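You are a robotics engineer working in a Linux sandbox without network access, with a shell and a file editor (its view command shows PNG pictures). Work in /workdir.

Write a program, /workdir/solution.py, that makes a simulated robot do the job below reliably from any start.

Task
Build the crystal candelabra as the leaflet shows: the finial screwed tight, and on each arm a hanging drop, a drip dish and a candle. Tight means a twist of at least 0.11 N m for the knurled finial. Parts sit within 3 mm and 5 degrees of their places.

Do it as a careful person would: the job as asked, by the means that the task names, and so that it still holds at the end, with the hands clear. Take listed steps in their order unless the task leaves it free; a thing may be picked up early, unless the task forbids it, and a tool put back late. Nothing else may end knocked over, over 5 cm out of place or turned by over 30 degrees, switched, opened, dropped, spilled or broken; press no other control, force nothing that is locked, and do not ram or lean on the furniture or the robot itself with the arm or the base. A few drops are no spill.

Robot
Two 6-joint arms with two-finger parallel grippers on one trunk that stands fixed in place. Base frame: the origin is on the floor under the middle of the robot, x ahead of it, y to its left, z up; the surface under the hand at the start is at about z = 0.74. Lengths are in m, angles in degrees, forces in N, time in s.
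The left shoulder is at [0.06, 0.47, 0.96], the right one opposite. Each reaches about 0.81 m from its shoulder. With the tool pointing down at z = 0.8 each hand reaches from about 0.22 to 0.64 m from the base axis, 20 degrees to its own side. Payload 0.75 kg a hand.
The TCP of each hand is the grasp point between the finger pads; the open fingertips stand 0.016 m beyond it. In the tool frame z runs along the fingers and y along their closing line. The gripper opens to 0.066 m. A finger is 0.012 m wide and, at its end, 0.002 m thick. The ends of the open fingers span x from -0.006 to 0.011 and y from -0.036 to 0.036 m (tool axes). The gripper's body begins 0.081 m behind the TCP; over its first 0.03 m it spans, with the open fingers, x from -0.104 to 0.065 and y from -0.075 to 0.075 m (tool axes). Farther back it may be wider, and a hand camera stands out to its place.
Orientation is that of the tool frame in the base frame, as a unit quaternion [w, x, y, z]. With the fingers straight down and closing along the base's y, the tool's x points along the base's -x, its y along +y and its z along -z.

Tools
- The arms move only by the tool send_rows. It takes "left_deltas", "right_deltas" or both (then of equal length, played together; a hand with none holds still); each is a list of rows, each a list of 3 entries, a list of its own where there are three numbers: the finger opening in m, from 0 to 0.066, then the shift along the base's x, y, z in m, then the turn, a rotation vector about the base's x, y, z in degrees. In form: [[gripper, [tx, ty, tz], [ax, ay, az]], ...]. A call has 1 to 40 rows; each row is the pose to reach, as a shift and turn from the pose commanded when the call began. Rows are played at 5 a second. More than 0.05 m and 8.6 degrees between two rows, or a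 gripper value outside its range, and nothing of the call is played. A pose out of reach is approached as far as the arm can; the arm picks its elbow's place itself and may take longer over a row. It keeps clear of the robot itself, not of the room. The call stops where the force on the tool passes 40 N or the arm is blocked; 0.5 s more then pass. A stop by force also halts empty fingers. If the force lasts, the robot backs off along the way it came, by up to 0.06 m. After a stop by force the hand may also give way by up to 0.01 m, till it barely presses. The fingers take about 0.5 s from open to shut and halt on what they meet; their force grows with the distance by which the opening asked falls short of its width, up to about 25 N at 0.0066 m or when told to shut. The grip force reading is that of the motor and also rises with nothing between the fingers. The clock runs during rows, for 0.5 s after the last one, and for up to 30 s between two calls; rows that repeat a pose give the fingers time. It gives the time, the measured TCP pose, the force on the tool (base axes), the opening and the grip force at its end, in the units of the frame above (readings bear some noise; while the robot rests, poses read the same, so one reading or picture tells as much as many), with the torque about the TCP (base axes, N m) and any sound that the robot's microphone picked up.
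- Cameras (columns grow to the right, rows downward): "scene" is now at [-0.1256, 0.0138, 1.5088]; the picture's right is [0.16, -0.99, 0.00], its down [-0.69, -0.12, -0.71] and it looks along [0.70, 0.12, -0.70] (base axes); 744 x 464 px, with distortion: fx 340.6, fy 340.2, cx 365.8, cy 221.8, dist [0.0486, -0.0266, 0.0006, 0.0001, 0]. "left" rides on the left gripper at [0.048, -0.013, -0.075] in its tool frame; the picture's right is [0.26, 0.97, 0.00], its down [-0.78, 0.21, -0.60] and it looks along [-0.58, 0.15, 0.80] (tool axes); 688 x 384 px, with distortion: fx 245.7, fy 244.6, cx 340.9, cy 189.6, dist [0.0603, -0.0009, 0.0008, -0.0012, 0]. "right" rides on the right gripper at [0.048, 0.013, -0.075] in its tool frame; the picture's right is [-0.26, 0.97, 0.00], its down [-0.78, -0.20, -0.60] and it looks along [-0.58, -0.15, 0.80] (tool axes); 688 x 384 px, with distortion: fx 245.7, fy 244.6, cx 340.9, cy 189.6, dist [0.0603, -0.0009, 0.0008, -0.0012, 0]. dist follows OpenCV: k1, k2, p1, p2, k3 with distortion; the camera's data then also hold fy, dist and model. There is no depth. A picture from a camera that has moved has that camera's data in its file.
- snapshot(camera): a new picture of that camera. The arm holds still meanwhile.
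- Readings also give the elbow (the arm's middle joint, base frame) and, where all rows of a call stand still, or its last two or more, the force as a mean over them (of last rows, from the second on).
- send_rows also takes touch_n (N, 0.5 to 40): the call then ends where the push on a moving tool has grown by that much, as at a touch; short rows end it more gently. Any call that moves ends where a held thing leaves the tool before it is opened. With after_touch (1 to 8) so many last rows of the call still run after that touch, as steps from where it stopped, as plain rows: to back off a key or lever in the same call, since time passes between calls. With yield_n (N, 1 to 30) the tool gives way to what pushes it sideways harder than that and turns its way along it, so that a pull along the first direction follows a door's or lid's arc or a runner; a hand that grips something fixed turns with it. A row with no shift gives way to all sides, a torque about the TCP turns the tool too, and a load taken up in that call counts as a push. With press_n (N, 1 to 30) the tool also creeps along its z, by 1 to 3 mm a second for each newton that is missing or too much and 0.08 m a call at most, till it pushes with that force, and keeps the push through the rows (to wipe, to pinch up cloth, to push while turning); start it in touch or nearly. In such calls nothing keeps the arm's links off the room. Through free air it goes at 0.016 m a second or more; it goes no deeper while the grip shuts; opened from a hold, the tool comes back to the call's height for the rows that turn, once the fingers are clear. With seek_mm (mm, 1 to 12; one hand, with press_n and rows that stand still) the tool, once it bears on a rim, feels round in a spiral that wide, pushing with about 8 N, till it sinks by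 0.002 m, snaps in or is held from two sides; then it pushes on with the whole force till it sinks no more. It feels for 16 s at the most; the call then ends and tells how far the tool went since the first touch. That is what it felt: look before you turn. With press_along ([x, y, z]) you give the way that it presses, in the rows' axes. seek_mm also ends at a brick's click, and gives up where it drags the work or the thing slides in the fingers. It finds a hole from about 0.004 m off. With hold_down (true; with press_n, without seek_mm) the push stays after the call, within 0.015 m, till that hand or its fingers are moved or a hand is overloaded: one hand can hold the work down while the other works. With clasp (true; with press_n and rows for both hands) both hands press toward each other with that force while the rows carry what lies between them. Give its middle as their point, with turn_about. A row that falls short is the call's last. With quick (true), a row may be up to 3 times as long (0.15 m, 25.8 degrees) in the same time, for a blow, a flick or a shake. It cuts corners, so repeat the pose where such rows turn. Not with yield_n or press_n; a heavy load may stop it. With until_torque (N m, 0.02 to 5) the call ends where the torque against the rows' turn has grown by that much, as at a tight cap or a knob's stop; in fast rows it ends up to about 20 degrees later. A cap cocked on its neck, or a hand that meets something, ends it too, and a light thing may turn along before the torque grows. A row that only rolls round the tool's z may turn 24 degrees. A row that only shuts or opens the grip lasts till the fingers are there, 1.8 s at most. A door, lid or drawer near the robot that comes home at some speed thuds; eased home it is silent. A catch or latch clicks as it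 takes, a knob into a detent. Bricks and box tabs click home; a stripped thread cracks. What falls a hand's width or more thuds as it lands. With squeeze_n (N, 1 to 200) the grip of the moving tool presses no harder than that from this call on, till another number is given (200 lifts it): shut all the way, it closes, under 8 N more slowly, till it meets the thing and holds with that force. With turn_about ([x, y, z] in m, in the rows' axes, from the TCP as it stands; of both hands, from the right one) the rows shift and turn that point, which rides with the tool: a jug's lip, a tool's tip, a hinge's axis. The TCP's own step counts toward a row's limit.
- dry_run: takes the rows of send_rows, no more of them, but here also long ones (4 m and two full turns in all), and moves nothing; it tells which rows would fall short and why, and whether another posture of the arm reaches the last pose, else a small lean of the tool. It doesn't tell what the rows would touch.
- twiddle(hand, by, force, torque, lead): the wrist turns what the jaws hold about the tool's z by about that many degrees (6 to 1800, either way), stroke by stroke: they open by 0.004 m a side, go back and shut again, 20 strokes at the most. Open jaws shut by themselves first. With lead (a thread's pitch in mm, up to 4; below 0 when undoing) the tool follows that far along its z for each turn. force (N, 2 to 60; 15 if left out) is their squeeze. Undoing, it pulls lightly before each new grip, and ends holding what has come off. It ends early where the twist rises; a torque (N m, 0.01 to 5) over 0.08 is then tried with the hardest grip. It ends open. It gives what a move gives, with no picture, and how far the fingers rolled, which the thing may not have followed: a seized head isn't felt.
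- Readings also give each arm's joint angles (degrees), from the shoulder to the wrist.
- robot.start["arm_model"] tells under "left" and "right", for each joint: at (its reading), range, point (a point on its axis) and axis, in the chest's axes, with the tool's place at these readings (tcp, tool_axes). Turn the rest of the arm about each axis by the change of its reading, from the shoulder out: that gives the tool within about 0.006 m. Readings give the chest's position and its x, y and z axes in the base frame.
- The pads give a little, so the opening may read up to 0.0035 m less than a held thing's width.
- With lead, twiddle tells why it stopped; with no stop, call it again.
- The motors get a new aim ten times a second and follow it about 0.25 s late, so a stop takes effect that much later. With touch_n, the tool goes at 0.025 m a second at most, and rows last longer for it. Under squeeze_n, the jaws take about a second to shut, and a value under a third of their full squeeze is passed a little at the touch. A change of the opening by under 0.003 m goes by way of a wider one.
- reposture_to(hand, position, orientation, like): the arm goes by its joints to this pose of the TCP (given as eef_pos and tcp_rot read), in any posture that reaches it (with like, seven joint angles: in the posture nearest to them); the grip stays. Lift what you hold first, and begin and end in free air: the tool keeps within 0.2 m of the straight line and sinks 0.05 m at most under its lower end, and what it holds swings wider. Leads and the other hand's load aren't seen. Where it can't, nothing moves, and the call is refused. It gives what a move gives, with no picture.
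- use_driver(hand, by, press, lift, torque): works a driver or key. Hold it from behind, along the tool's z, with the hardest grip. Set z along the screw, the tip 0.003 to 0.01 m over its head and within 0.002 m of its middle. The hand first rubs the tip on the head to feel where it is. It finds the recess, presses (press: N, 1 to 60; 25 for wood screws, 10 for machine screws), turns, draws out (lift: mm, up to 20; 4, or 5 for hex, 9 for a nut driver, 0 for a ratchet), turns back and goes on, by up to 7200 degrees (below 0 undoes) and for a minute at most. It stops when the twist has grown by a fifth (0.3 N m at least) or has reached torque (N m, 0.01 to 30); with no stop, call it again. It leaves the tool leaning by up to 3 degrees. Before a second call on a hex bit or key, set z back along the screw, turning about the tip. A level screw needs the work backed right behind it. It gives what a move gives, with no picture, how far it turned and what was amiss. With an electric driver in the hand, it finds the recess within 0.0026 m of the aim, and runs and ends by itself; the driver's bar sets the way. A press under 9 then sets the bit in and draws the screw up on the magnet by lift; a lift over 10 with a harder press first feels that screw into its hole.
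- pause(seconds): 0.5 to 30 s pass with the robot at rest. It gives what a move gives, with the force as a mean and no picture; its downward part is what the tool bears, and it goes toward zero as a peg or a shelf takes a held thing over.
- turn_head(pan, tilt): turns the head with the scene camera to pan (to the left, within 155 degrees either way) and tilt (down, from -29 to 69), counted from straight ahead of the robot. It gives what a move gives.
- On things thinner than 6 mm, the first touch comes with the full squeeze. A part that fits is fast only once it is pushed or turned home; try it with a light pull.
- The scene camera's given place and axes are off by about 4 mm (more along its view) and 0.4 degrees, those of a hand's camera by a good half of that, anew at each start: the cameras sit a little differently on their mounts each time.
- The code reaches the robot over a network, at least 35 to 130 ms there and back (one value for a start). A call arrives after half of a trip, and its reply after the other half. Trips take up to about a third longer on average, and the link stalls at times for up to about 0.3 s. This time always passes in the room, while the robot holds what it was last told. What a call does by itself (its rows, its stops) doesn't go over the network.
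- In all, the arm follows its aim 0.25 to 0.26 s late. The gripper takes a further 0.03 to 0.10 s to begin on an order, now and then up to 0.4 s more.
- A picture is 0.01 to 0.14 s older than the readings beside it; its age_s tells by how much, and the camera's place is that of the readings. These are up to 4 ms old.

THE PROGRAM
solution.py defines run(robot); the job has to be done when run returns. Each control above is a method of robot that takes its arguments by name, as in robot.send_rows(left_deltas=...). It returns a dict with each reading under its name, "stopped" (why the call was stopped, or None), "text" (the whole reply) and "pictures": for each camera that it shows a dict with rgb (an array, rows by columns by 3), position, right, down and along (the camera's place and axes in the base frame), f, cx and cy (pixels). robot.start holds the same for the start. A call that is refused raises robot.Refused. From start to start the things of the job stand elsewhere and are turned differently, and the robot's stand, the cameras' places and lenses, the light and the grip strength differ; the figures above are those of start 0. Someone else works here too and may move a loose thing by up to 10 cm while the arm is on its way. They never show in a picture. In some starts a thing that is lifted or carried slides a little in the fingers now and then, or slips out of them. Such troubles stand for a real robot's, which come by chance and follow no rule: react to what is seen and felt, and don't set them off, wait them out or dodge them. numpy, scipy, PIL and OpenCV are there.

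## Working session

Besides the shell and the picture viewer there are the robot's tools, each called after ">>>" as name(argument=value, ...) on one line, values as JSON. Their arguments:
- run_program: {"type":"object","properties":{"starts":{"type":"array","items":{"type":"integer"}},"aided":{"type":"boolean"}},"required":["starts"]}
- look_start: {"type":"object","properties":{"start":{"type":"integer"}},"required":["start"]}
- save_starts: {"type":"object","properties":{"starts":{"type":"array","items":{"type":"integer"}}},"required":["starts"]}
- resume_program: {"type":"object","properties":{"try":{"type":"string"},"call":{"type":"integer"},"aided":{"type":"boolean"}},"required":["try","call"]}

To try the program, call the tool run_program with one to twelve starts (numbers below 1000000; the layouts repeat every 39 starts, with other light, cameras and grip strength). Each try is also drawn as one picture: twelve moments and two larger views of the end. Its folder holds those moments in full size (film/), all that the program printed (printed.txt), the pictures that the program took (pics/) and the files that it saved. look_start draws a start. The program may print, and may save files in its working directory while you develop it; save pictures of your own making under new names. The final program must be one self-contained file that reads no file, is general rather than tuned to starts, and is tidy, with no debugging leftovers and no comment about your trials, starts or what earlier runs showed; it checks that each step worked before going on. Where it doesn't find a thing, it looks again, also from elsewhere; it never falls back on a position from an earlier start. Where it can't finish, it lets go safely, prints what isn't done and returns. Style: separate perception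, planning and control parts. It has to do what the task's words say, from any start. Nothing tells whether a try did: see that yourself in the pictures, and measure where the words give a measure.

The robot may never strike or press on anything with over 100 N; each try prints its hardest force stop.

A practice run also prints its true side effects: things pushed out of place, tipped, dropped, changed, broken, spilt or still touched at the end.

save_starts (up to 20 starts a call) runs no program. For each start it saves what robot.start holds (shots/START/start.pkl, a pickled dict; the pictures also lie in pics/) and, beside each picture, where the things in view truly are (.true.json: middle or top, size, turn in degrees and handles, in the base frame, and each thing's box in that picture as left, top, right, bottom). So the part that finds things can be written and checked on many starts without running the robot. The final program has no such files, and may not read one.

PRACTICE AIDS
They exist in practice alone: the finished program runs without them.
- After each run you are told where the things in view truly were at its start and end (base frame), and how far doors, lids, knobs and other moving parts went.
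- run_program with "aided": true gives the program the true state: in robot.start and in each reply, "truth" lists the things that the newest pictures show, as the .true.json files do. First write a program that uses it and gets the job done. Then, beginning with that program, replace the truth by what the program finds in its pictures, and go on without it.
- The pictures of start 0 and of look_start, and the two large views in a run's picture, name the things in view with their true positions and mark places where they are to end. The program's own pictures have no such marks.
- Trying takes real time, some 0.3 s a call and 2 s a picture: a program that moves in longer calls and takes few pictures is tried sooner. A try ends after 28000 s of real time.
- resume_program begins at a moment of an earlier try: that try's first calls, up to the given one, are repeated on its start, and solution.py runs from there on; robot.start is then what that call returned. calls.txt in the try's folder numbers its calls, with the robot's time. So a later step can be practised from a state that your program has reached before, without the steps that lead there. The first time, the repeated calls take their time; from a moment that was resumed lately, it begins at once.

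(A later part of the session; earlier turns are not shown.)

```bash
cd /workdir && wc -l src/*.py dev/*.py
```

```text
    18 src/00_head.py
   165 src/10_geometry.py
   380 src/20_models.py
   302 src/30_pictures.py
   291 src/32_world.py
   256 src/40_finding.py
   642 src/50_planning.py
   161 src/60_control.py
   500 src/70_skills.py
   188 src/80_job.py
    91 dev/ba.py
    31 dev/base0.py
     4 dev/build.py
    87 dev/cal.py
    13 dev/cam0.py
    19 dev/colplot.py
    26 dev/colstat.py
    21 dev/dead.py
   103 dev/dry.py
    10 dev/e1.py
    28 dev/e2.py
    34 dev/e3.py
    14 dev/e4.py
    31 dev/e5.py
    25 dev/e6.py
    18 dev/e7.py
    14 dev/e8.py
     8 dev/ed.py
    20 dev/ent.py
    42 dev/feas.py
    31 dev/feas2.py
    20 dev/fin.py
    53 dev/fing.py
    38 dev/fr.py
    16 dev/gapinfo.py
    12 dev/grab.py
    29 dev/hull.py
    20 dev/hull2.py
    25 dev/jarm.py
    20 dev/jd.py
    21 dev/kin0.py
     9 dev/lay.py
    30 dev/lib.py
    16 dev/mont.py
    12 dev/moves.py
    54 dev/pm.py
     7 dev/rec.py
    54 dev/replay.py
     8 dev/rf.py
    36 dev/sfm.py
    33 dev/t1.py
     9 dev/t2.py
    46 dev/t3.py
    26 dev/t4.py
    32 dev/t5.py
   162 dev/tail.py
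    16 dev/top.py
    17 dev/tr.py
    22 dev/why.py
    27 dev/wt.py
    37 dev/x1.py
    30 dev/x2.py
     0 dev/x3.py
    37 dev/x4.py
    57 dev/x5.py
  4604 total
```

```bash
cd /workdir && cat -n src/70_skills.py
```

```text
     1	
     2	
     3	# ======================================================================================================================
     4	# Skills: looking, taking, passing on and putting
     5	# ======================================================================================================================
     6	
     7	LOOSE = spread_of([3, 3, 1], [2, 2, 4])  # how far a loose thing may have shifted unnoticed
     8	SLIP = spread_of([2.5, 0.3, 2.5], [0.7, 6, 3])  # a held thing in the fingers
     9	ROCKING, AT_REST = spread_of(0.3, [2.5, 1.2, 1.2]), spread_of([0.4, 0.4, 0.2], [0.9, 0.4, 0.5])  # an arm in its socket
    10	SEATED = {kind: spread_of([0.7, 0.7, 1.5], 1.3) for kind in PARTS} | {ARM: AT_REST, DROP: spread_of([2.5, 0.7, 0.4], 1)}
    11	HEAD_POSES = (7, 45), (0, 55), (22, 42), (-12, 42)
    12	HEADROOM = 0.13  # the height of parts that have not been found yet
    13	RELIEF = 6.5  # N of the stand's weight that a hand takes while it slides it
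    14	NECK = 0.0205  # the opening below which the stand's stem is about to slip out of the fingers
    15	TORQUE = 0.17  # N m, for a finial that needs 0.11
    16	HOVER = 0.004  # the gap from which a part starts to feel for its opening
    17	STRIDES = {COLUMN: 0.12, ARM: 0.007, DROP: 0.012, DISH: 0.03, CANDLE: 0.011}  # how far a part goes in between two looks
    18	FEELS = {COLUMN: 2, FINIAL: 2, ARM: 2, DROP: 0.8, DISH: 1.6, CANDLE: 2}  # N, to find the opening
    19	PUSHES = {COLUMN: 3, ARM: 3, DROP: 0.7, DISH: 2, CANDLE: 4.5}  # N, to seat the part
    20	
    21	
    22	def parked(side):
    23	    outward = -handedness(side)
    24	    return joints_for(side, pose((0.26, 0.48 * outward, 1.1), about(Z, 10 * outward) @ about(Y, 170)))[0]
    25	
    26	
    27	def spiral(way, radii):
    28	    """Offsets that circle round a direction at these radii, nine to a turn."""
    29	    return np.asarray(radii)[:, None] * turns_about(2, 40 * np.arange(len(radii)))[:, :, 0] @ aligning(Z, way).T
    30	
    31	
    32	class Skills:
    33	    """Each skill looks, plans and moves, checks its result, and raises a Setback if that is not as it should be."""
    34	
    35	    def __init__(self, robot):
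    36	        self.rig = Rig(robot)
    37	        self.world, self.hands, self.room = self.rig.world, self.rig.hands, Room()
    38	        self.planner = Planner(self.world, self.room)
    39	        self.lost_at = []
    40	
    41	    def other(self, hand):
    42	        return self.hands[self.planner.other(hand.limb).side]
    43	
    44	    # Moving
    45	
    46	    def go(self, hand, joints, opening=None):
    47	        """Goes to a posture if there is a free way, and tells so; the empty fingers may change their opening meanwhile."""
    48	        path = self.planner.route(hand.limb, joints, max(hand.limb.opening, opening or 0))
    49	        if path is not None:
    50	            hand.opening = hand.opening if opening is None else opening
    51	            hand.follow(path)
    52	        return path is not None
    53	
    54	    def park(self, *hands):
    55	        for hand in 2 * hands:
    56	            if np.abs(hand.limb.joints - parked(hand.side)).max() > 4:
    57	                self.go(hand, parked(hand.side))
    58	
    59	    def go_first(self, moves):
    60	        """Makes the first of the moves, each (hand, tool frame, opening), that has a free way; returns its index."""
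    61	        for index, (hand, tool, opening) in enumerate(moves):
    62	            if self.other(hand).load is None:
    63	                self.park(self.other(hand))
    64	            if self.go(hand, hand.limb.joints_for(tool)[0], opening):
    65	                return index
    66	        raise Setback("no arm finds a free way there")
    67	
    68	    def go_and_see(self, hand, viewpoints):
    69	        return any(self.go(hand, joints, WIDE_OPEN) for joints in viewpoints[:16:4])
    70	
    71	    def approach(self, options):
    72	        """Goes to the standoff of the first of the options, each (choice, body), that has a free way, and returns it."""
    73	        options = options[:8]
    74	        try:
    75	            return options[self.go_first([(self.hands[choice.limb.side], choice.standoff, choice.grasp.opening)
    76	                                          for choice, _ in options])]
    77	        except Setback:
    78	            self.planner.failures += [(body.kind, choice.tool) for choice, body in options[::3]]
    79	            raise
    80	
    81	    def back_off(self, hand, shift):
    82	        """A short straight retreat, as far as the arm gets."""
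    83	        for share in (1, 0.5):
    84	            with suppress(Setback):
    85	                return hand.slide(shifted(hand.limb.frame, share * shift), 0.014)
    86	        hand.rest()
    87	
    88	    # Looking
    89	
    90	    def look(self, hand, *loose, pushed=None):
    91	        """A picture from the hand's camera; held things, the named loose ones and a pushed arm may have shifted."""
    92	        slacks = {body: LOOSE for body in loose}
    93	        if pushed is not None and pushed.kind is ARM:
    94	            slacks[pushed] = self.world.play(pushed, pushed.frame, ROCKING)
    95	        slacks.update({body: self.world.play(body, body.parent.frame @ pose(PAD), SLIP) for body in self.world.bodies
    96	                       if isinstance(body.parent, Limb)})
    97	        return self.world.observe(self.rig.picture(hand.side), slacks)
    98	
    99	    def overview(self):
   100	        self.park(*self.hands.values())
   101	        return self.world.observe(self.rig.picture("scene"))
   102	
   103	    def inspect(self, point, distance, count, sights, *loose):
   104	        """Pictures of a point from directions that are not among the earlier sights."""
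   105	        pictures = []
   106	        for hand in sorted(self.hands.values(), key=lambda hand: length(shoulder(hand.side) - point)):
   107	            while len(pictures) < count and hand.load is None:
   108	                self.park(self.other(hand))
   109	                if not self.go_and_see(hand, self.planner.lookouts(hand.limb, point, distance, sights)):
   110	                    break
   111	                pictures.append(self.look(hand, *loose))
   112	                sights.append(unit(point - self.world.cameras[hand.side].frame[:3, 3]))
   113	        return pictures
   114	
   115	    def examine(self, body):
   116	        """Close pictures from three sides settle which way round a loose part lies."""
   117	        pictures = self.inspect(body.middle, 0.18, 3, [], body)
   118	        if pictures and not Search(self.world, pictures, [body]).reconsider_loose(body):
   119	            self.lose(body, "is not where it seemed to be")
   120	        body.sure = True
   121	
   122	    def wake(self):
   123	        """Lifts the arms out of the head camera's view, and finds the boards and the stand."""
   124	        for side, hand in self.hands.items():
   125	            self.world.observe_fingers(Picture(side, self.rig.robot.start["pictures"][side], self.world.postures()))
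   126	        for side, hand in self.hands.items():
   127	            hand.follow([np.clip(hand.limb.joints - [0, 25, 0, 0, 0, 0], JOINT_LOW, JOINT_HIGH)])
   128	            hand.jump(parked(side))
   129	            self.room.cover(hand.limb.spheres(hand.limb.joints, WIDE_OPEN)[0])
   130	        for pan, tilt in HEAD_POSES:
   131	            self.rig.call("turn_head", pan=pan, tilt=tilt)
   132	            self.world.cameras.pop("scene", None)
   133	            picture = self.rig.picture("scene")
   134	            view = self.world.view(picture)
   135	            boards = find_boards(view)
   136	            if boards:
   137	                break
   138	        else:
   139	            raise Setback("the two boards are not to be seen")
   140	        self.room.leaflet = find_leaflet(view)
   141	        for kind, frame in boards:
   142	            self.world.add(kind, frame, spread_of([8, 8, 0.3], [0.1, 0.1, 2]))
   143	        stand = self.world.add(STAND, find_stand(view), spread_of([8, 8, 0.3], [0.1, 0.1, 5]))
   144	        stand.local = stand.local @ pose(turn=about(Z, socket_turn([view], stand)[0]))
   145	        self.world.observe(picture)
   146	        self.cover()
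   147	        return picture
   148	
   149	    def cover(self):
   150	        for body in self.world.bodies:
   151	            self.room.cover(apply(body.frame, body.kind.mesh.vertices * ((2.5, 2.5, 1) if body.kind is STAND else 1)))
   152	
   153	    def survey(self):
   154	        """Pictures that cover the boards and the table beside them."""
   155	        pictures = []
   156	        for board, outward in zip(self.world.all(ARM_BOARD) + self.world.all(CANDLE_BOARD), (Y, -Y)):
   157	            middle, sights = board.frame[:3, 3] + 0.03 * Z, []
   158	            for offset in (0.1 * outward - 0.05 * X, 0.1 * outward + 0.07 * X, 0.05 * X - 0.04 * outward, -0.07 * X):
   159	                pictures += self.inspect(middle + offset, 0.31, 1, sights)
   160	        return pictures
   161	
   162	    def hunt(self, pictures):
   163	        """Looks for missing parts: where they were lost, then all over, then wherever their colour shows."""
   164	        missing = lambda: any(self.world.missing(kind) for kind in PARTS)
   165	        self.room.floor, visited = TABLE + HEADROOM, []
   166	        try:
   167	            pictures = pictures or [self.overview()]
   168	            for point in self.lost_at:
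   169	                pictures += self.inspect(np.r_[point[:2], TABLE + 0.03], 0.28, 3, [])
   170	            if self.lost_at:
   171	                Search(self.world, pictures).run(0.62)
   172	            if missing():
   173	                pictures += self.survey()
   174	            for enough in (0.62, 0.6, 0.58, 0.56, 0.53, 0.5):
   175	                search = Search(self.world, pictures[:1] + pictures[1:][-14:])
   176	                search.run(enough)
   177	                if not missing():
   178	                    break
   179	                spots = [spot for spot in search.unexplained() if sum(length(spot - old) < 0.05 for old in visited) < 2]
   180	                if spots:
   181	                    visited.append(min(spots, key=lambda spot: sum(length(spot - old) < 0.05 for old in visited)))
   182	                    pictures += self.inspect(np.r_[visited[-1][:2], TABLE + 0.03], 0.24, 3, [])
   183	        finally:
   184	            self.room.floor, self.lost_at = TABLE, []
   185	            self.cover()
   186	
   187	    def lose(self, body, why):
   188	        self.forget(body)
   189	        raise Setback(f"the {body.kind.name} {why}")
   190	
   191	    def forget(self, body):
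   192	        """A part is gone from its place; the stand is kept, as it is never far."""
   193	        if body.kind is not STAND:
   194	            self.lost_at.append(body.middle)
   195	            self.world.remove(body)
   196	
   197	    # Taking
   198	
   199	    def close_in(self, hand, body, choice):
   200	        """From the standoff, brings the fingers round the body as it is seen from there, and shuts them."""
   201	        relative = inverse(body.frame) @ choice.tool
   202	        try:
   203	            for back, tolerance in ((0.022, 0.003), (0, 0.0012)):
   204	                self.look(hand, body)
   205	                if body.misses and body.parent is None:
   206	                    self.lose(body, "is no longer where it was")
   207	                tool = body.frame @ relative
   208	                if length((tool - choice.tool)[:3, 3]) > 0.012 or abs((tool - choice.tool)[2, 2]) > 0.15:
   209	                    raise Setback(f"the {body.kind.name} does not lie as expected")
   210	                hand.slide(backed(tool, back, choice.way), 0.012)
   211	                hand.settle(backed(tool, back, choice.way), tolerance)
   212	            hand.grip(0)
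   213	            if not -2 < (hand.limb.opening - choice.grasp.width) / body.kind.leeway < 1:
   214	                raise Setback(f"the fingers missed the {body.kind.name}")
   215	        except Setback:
   216	            if body in self.world.bodies:
   217	                self.planner.failures.append((body.kind, choice.tool))
   218	                body.sure = False
   219	            self.let_go(hand, choice.grasp.opening, choice.way)
   220	            raise
   221	        hand.grasp, hand.width, hand.troubles = choice.grasp, hand.limb.opening, 0
   222	
   223	    def let_go(self, hand, opening, way=Z):
   224	        hand.rest()
   225	        hand.grip(opening)
   226	        self.back_off(hand, -0.05 * hand.limb.frame[:3, :3] @ way)
   227	
   228	    def seize(self, options):
   229	        """Grips a thing by the first of these ways that is open; returns the hand and the choice."""
   230	        choice, body = self.approach(options)
   231	        hand = self.hands[choice.limb.side]
   232	        self.close_in(hand, body, choice)
   233	        if body.kind is not STAND:
   234	            self.world.grip(hand.limb, body, choice.grasp)
   235	        return hand, choice
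   236	
   237	    def take(self, bodies, seats):
   238	        """Picks up one of the loose parts, in a way that suits one of the seats."""
   239	        hand, _ = self.seize(self.planner.best_picks(bodies, seats))
   240	        hand.slide(shifted(hand.limb.frame, LIFT * Z))
   241	        self.check_load(hand)
   242	
   243	    def check_load(self, hand, witness=None, pushed=None):
   244	        """Makes sure that the hand still holds its part, and sees how it lies in the fingers, where it may have swung."""
   245	        body = hand.load
   246	        if hand.limb.opening < 0.004:
   247	            self.lose(body, "has left the fingers")
   248	        pictures = [self.look(each, pushed=pushed) for each in (hand, witness) if each is not None]
   249	        if body.misses and not any(body in picture.made_out for picture in pictures):
   250	            pad, closing = apply(hand.limb.frame, PAD), hand.limb.frame[:3, 1]
   251	            swings = [turned_about(body.frame, about(closing, angle), pad) for angle in range(-90, 91, 10)]
   252	            Search(self.world, pictures, [body]).reconsider(body, swings)
   253	
   254	    def pass_on(self, giver, choice, tool):
   255	        """Holds the part out at this tool frame, and lets the other hand take it."""
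   256	        taker, body = self.other(giver), giver.load
   257	        relative = inverse(tool @ body.local) @ choice.tool
   258	        self.go_first([(giver, tool, None)])
   259	        self.check_load(giver)
   260	        choice.tool = body.frame @ relative
   261	        self.seize([(choice, body)])
   262	        self.let_go(giver, min(giver.width + SPARE, WIDE_OPEN))
   263	        self.check_load(taker, giver)
   264	        self.park(giver)
   265	
   266	    # Putting
   267	
   268	    def set_down(self, hand, choices=None):
   269	        """Puts the held part on the first of the resting places that has a free way."""
   270	        body, choices = hand.load, choices or self.planner.resting_places(hand.limb, hand.load)
   271	        place = choices[self.go_first([(hand, shifted(choice.tool, LIFT * Z), None) for choice in choices])].tool @ body.local
   272	        hand.slide(shifted(place, 0.008 * Z) @ inverse(body.local))
   273	        self.check_load(hand)
   274	        hand.slide(shifted(place, -0.001 * Z) @ inverse(body.local), 0.003)
   275	        self.world.attach(body, None)
   276	        self.world.loosen(body, LOOSE)
   277	        body.sure = False
   278	        self.let_go(hand, min(hand.width + SPARE, WIDE_OPEN))
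   279	        self.look(hand, body)
   280	        self.cover()
   281	
   282	    def put(self, hand, choices):
   283	        """Brings the held part onto the first of the seats that has a free way, and lets go of it."""
   284	        placings = [Placing(hand.load, choice.seat, choice.tool) for choice in choices]
   285	        index = self.go_first([(hand, placing.tool(short_of(hand.load.kind, WAITING)), None) for placing in placings])
   286	        self.work_in(hand, placings[index], True)
   287	
   288	    def mend(self, seat, removable):
   289	        """Grips a part that is not home on its seat, and works it in again."""
   290	        seat.mendings += 1
   291	        hand, _ = self.seize(self.planner.mendings(seat))
   292	        placing, seat.part = Placing(seat.part, seat, hand.limb.frame), None
   293	        self.work_in(hand, placing, removable)
   294	
   295	    def work_in(self, hand, placing, removable):
   296	        """Seats the held part under the eye of the other hand. If that fails, a removable part is taken back out."""
   297	        try:
   298	            if self.go_and_see(self.other(hand), self.planner.side_views(hand.limb, placing)):
   299	                placing.witness = self.other(hand)
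   300	            self.watch(hand, placing)
   301	            if not placing.entered and removable:
   302	                self.enter(hand, placing)
   303	            if placing.body.kind is not FINIAL:
   304	                self.insert(hand, placing)
   305	        except Setback:
   306	            placing.seat.penalty += 0.5
   307	            if hand.load is None:
   308	                raise
   309	            if removable:
   310	                self.withdraw(hand, placing)
   311	                raise
   312	        self.leave(hand, placing)
   313	
   314	    def leave(self, hand, placing):
   315	        """Lets go of a part on its seat, and looks at it."""
   316	        body, seat, kind = placing.body, placing.seat, placing.body.kind
   317	        short = max(-placing.offset @ way_in(kind) - 0.001, 0)
   318	        self.world.attach(body, seat.base)
   319	        self.world.place(body, seat.rest @ pose(-short * way_in(kind)), SEATED[kind], TIPS[kind] * (kind is DROP))
   320	        seat.part, body.misses = body, 0
   321	        self.unburden(seat.base)
   322	        self.let_go(hand, min(hand.width + SPARE, WIDE_OPEN))
   323	        pictures = [self.look(each, body) for each in (hand, placing.witness) if each is not None]
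   324	        seat.done = any(body in picture.made_out for picture in pictures) and not body.misses and seat.filled
   325	
   326	    def unburden(self, base):
   327	        """An arm that is no longer pushed falls back to its rest."""
   328	        if base.kind is ARM:
   329	            self.world.place(base, min([socket @ DROOP for socket in SOCKETS], key=lambda rest: length(rest - base.local)), AT_REST)
   330	
   331	    def watch(self, hand, placing, pushing=False):
   332	        """A look at the held part and its seat."""
   333	        self.check_load(hand, placing.witness, placing.seat.base if pushing else None)
   334	        if placing.seat.base.root.misses > 1:
   335	            raise Setback("the stand is no longer where it was")
   336	        if placing.body.misses > 3:
   337	            raise Setback(f"the {placing.body.kind.name} does not show in the fingers")
   338	
   339	    def withdraw(self, hand, placing):
   340	        """Takes the held part back along its way in."""
   341	        kind = placing.body.kind
   342	        if kind is DROP:
   343	            self.back_off(hand, (WAYS_IN[kind][0, 2] - placing.offset[2]) * Z)
   344	        self.back_off(hand, -placing.way * max(placing.depth + WAITING, 0))
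   345	        self.unburden(placing.seat.base)
   346	
   347	    def enter(self, hand, placing):
   348	        """Sets the part's leading end on its opening with a light push, and circles until it has slipped in."""
   349	        kind, drift = placing.body.kind, np.zeros(3)
   350	        for attempt in range(5):
   351	            if placing.depth > -HOVER / 2:
   352	                hand.slide(shifted(hand.limb.frame, -(max(placing.depth, 0.002) + HOVER) * placing.way))
   353	                self.unburden(placing.seat.base)
   354	            hand.slide(placing.tool(short_of(kind, HOVER)))
   355	            self.watch(hand, placing)
   356	            if length(placing.aside) > 0.002:
   357	                hand.slide(placing.tool(short_of(kind, HOVER)))
   358	            descent = [placing.tool(short_of(kind, gap)) for gap in np.linspace(HOVER, 0, 4)[1:]]
   359	            radii = np.r_[0, np.linspace(0.6, 2.8 + 0.4 * attempt, 31), 1.5, 0] * MM
   360	            tools = descent + list(shifted(descent[-1], spiral(placing.way, radii) - drift))
   361	            forces = FEELS[kind] * np.r_[0, 0, 0, np.linspace(0.75, 1.25, 32), 1.5, 1.75] * (1 + attempt / 8)
   362	            hand.press(tools, placing.tip, np.outer(forces, placing.way))
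   363	            self.watch(hand, placing, True)
   364	            if placing.entered:
   365	                return
   366	            drift = np.clip(drift + 0.6 * placing.aside, -0.003, 0.003)
   367	        raise Setback(f"the {kind.name} does not find its opening")
   368	
   369	    def insert(self, hand, placing):
   370	        """Works the part in stride by stride, circling a little so that it does not jam, and pushes it onto its seat."""
   371	        kind, stalls = placing.body.kind, 0
   372	        full = length(np.subtract(*WAYS_IN[kind]))
   373	        while True:
   374	            start = min(placing.depth, full - 0.002)
   375	            goal = full if full - start < 1.3 * STRIDES[kind] else start + STRIDES[kind]
   376	            depths = np.linspace(start, goal, 10 + int((goal - start) / 0.006) + 9 * stalls)
   377	            tools = np.array([placing.tool(short_of(kind, -depth)) for depth in depths])
   378	            radii = (1.2 + 0.6 * stalls) * MM * np.minimum(np.arange(len(depths))[::-1] / 2, 1)
   379	            forces = np.linspace(0.75 * FEELS[kind], PUSHES[kind] if goal == full else FEELS[kind], len(depths)) * (1 + stalls / 2)
   380	            hand.press(shifted(tools, spiral(placing.way, radii)), placing.tip, np.outer(forces, placing.way))
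   381	            self.watch(hand, placing, True)
   382	            stalls += placing.depth < start + 0.3 * (goal - start)
   383	            if placing.depth > full - 0.0018 or stalls > 1 and placing.depth > full - 0.005:
   384	                break
   385	            if stalls > 2 or length(placing.aside) > 0.009:
   386	                raise Setback(f"the {kind.name} sticks on its way in")
   387	        if kind is DROP:
   388	            self.hang(hand, placing)
   389	
   390	    def hang(self, hand, placing):
   391	        """Lowers a drop onto its fork, against the end of the slot."""
   392	        for attempt in range(3):
   393	            tools = [placing.tool(height * Z) for height in np.linspace(max(placing.offset[2], 0.002), 0, 7)]
   394	            hand.press(tools, placing.tip, (0.5 + 0.2 * attempt) * (placing.way - np.outer(np.linspace(0, 1, 7) ** 3, Z)))
   395	            self.watch(hand, placing, True)
   396	            if placing.offset[0] < 0.0012 and placing.offset[2] < 0.0025 and placing.body.frame[2, 2] > 0.99:
   397	                return
   398	        if placing.offset[0] > 0.005 or placing.offset[2] > 0.005:
   399	            raise Setback("the drop does not come to hang")
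   400	
   401	    def screw(self, seat):
   402	        """Runs the finial down with a light grip, stroke by stroke, and tightens it with a hard one."""
   403	        finial, down = seat.part, False
   404	        choice, _ = self.approach([(choice, finial) for choice in self.planner.screwings(finial)])
   405	        hand = self.hands[choice.limb.side]
   406	        try:
   407	            self.look(hand, finial)
   408	            hand.slide(backed(choice.tool, 0.015))
   409	            self.look(hand, finial)
   410	            if finial.misses > 1:
   411	                raise Setback("the finial is not on the rod")
   412	            hand.slide(choice.tool)
   413	            half = self.planner.roll_range(hand.limb, [finial])
   414	            for _ in range(int(THREAD / PITCH * 1.6 * 180 / half) + 4):
   415	                stopped = self.stroke(hand, finial, half, down)
   416	                if down and stopped:
   417	                    seat.local = shifted(SEATS[FINIAL], -THREAD * Z)
   418	                    self.world.place(finial, shifted(finial.local, (seat.local - finial.local)[:3, 3] / 2), SEATED[FINIAL])
   419	                    return
   420	                down = stopped
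   421	            raise Setback("the finial does not get tight")
   422	        finally:
   423	            seat.done = False
   424	            self.let_go(hand, 0.045)
   425	
   426	    def stroke(self, hand, finial, half, hard):
   427	        """Rolls the open hand back, grips the finial and turns it on; returns whether its twist stopped the hand."""
   428	        place = finial.parent.frame @ pose(finial.local[2, 3] * Z)
   429	        joints = hand.limb.joints_for(place @ SCREWING.frame)[0]
   430	        hand.follow([np.r_[joints[:5], -half * handedness(hand.side)]])
   431	        hand.settle(pose(apply(place, SCREWING.frame[:3, 3]), aligning(hand.limb.frame[:3, 2], -place[:3, 2])
   432	                         @ hand.limb.frame[:3, :3]), 0.0012, 0.007 * Z, Z)
   433	        hand.grip(0, squeeze_n=200 if hard else 7)
   434	        gripped, start = hand.limb.opening > SCREWING.width - 0.005, hand.limb.joints[5]
   435	        stopped = hand.roll(min(2 * half, 78), 2, until_torque=TORQUE) if hard else hand.roll(2 * half, until_torque=0.07)
   436	        height = finial.local[2, 3] - PITCH * abs(hand.limb.joints[5] - start) / 360
   437	        finial.local = pose(max(height, SEATS[FINIAL][2, 3] - THREAD) * Z)
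   438	        hand.rest()
   439	        hand.grip(0.045, squeeze_n=200)
   440	        if not gripped:
   441	            raise Setback("the fingers missed the finial")
   442	        return stopped is not None
   443	
   444	    def confirm(self, seat):
   445	        """Looks from several sides whether the part sits where it belongs; one that has come off counts as loose or lost."""
   446	        body, sights = seat.part, []
   447	        pictures = self.inspect(body.middle, 0.2, 2, sights, body)
   448	        if body.misses or not seat.filled:
   449	            pictures += self.inspect(body.middle, 0.18, 2, sights, body)
   450	        found, search = not body.misses, Search(self.world, pictures, [body])
   451	        if not found:
   452	            rest = seat.base.frame @ seat.rest
   453	            found = search.reconsider(body, [rest, *search.lookalikes(body.kind, rest)[:1]])
   454	        if not found or seat.empty:
   455	            seat.part, body.sure = None, True
   456	            self.world.attach(body, None)
   457	            if not found:
   458	                self.lose(body, "has come off")
   459	            raise Setback(f"the {body.kind.name} is not on its seat")
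   460	        return seat.filled
   461	
   462	    def slide_stand(self, stand, goal, holds):
   463	        """Draws the stand over the table by its stem."""
   464	        hand, choice = self.seize(holds)
   465	        held, pull = hand.limb.frame, 0.5 * DRAG
   466	        stem = apply(inverse(held), apply(stand.frame @ choice.grasp.frame, PAD))
   467	        try:
   468	            for _ in range(16):
   469	                here = apply(hand.limb.frame, stem)
   470	                rest = (goal[:3, 3] - here) * [1, 1, 0]
   471	                step = unit(rest) * min(length(rest), 0.02)
   472	                if length(rest) < 0.007 or pull > 1.4 * DRAG or hand.limb.opening < NECK:
   473	                    break
   474	                if hand.haul(shifted(held, (here + step - apply(held, stem)) * [1, 1, 0]), pull * unit(rest) + RELIEF * Z):
   475	                    break
   476	                pull += 5 * np.clip(0.8 - (apply(hand.limb.frame, stem) - here) @ step / (step @ step), -0.6, 1)
   477	        finally:
   478	            hand.rest()
   479	            stand.local = pose(np.r_[apply(hand.limb.frame, stem)[:2], stand.local[2, 3]], stand.local[:3, :3])
   480	            self.world.loosen(stand, spread_of([6, 6, 0.01], [0.01, 0.01, 10]))
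   481	            stand.misses, self.planner.site = 1, None
   482	            self.let_go(hand, choice.grasp.opening)
   483	            self.find_turn(stand, self.overview())
   484	
   485	    def find_turn(self, stand, picture):
   486	        view = self.world.view(picture)
   487	        arms = [body for body in self.world.all(ARM) if body.parent is stand]
   488	        stand.local = stand.local @ pose(turn=about(Z, arms_turn(view, stand, arms) if arms else socket_turn([view], stand)[0]))
   489	        self.world.loosen(stand, spread_of([2, 2, 0.01], [0.01, 0.01, 4]))
   490	        self.world.observe(picture)
   491	        self.cover()
   492	
   493	    def find_stand_again(self, stand):
   494	        """The stand has been moved: finds it roughly so that the arms can get clear, and then well."""
   495	        for picture in (lambda: self.rig.picture("scene"), self.overview):
   496	            picture = picture()
   497	            view = self.world.view(picture, [body for body in self.world.bodies if body.root is stand])
   498	            stand.local = pose(find_stand(view)[:3, 3], stand.local[:3, :3])
   499	            self.world.loosen(stand, spread_of([8, 8, 0.01], [0.01, 0.01, 1]))
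   500	            self.find_turn(stand, picture)
```

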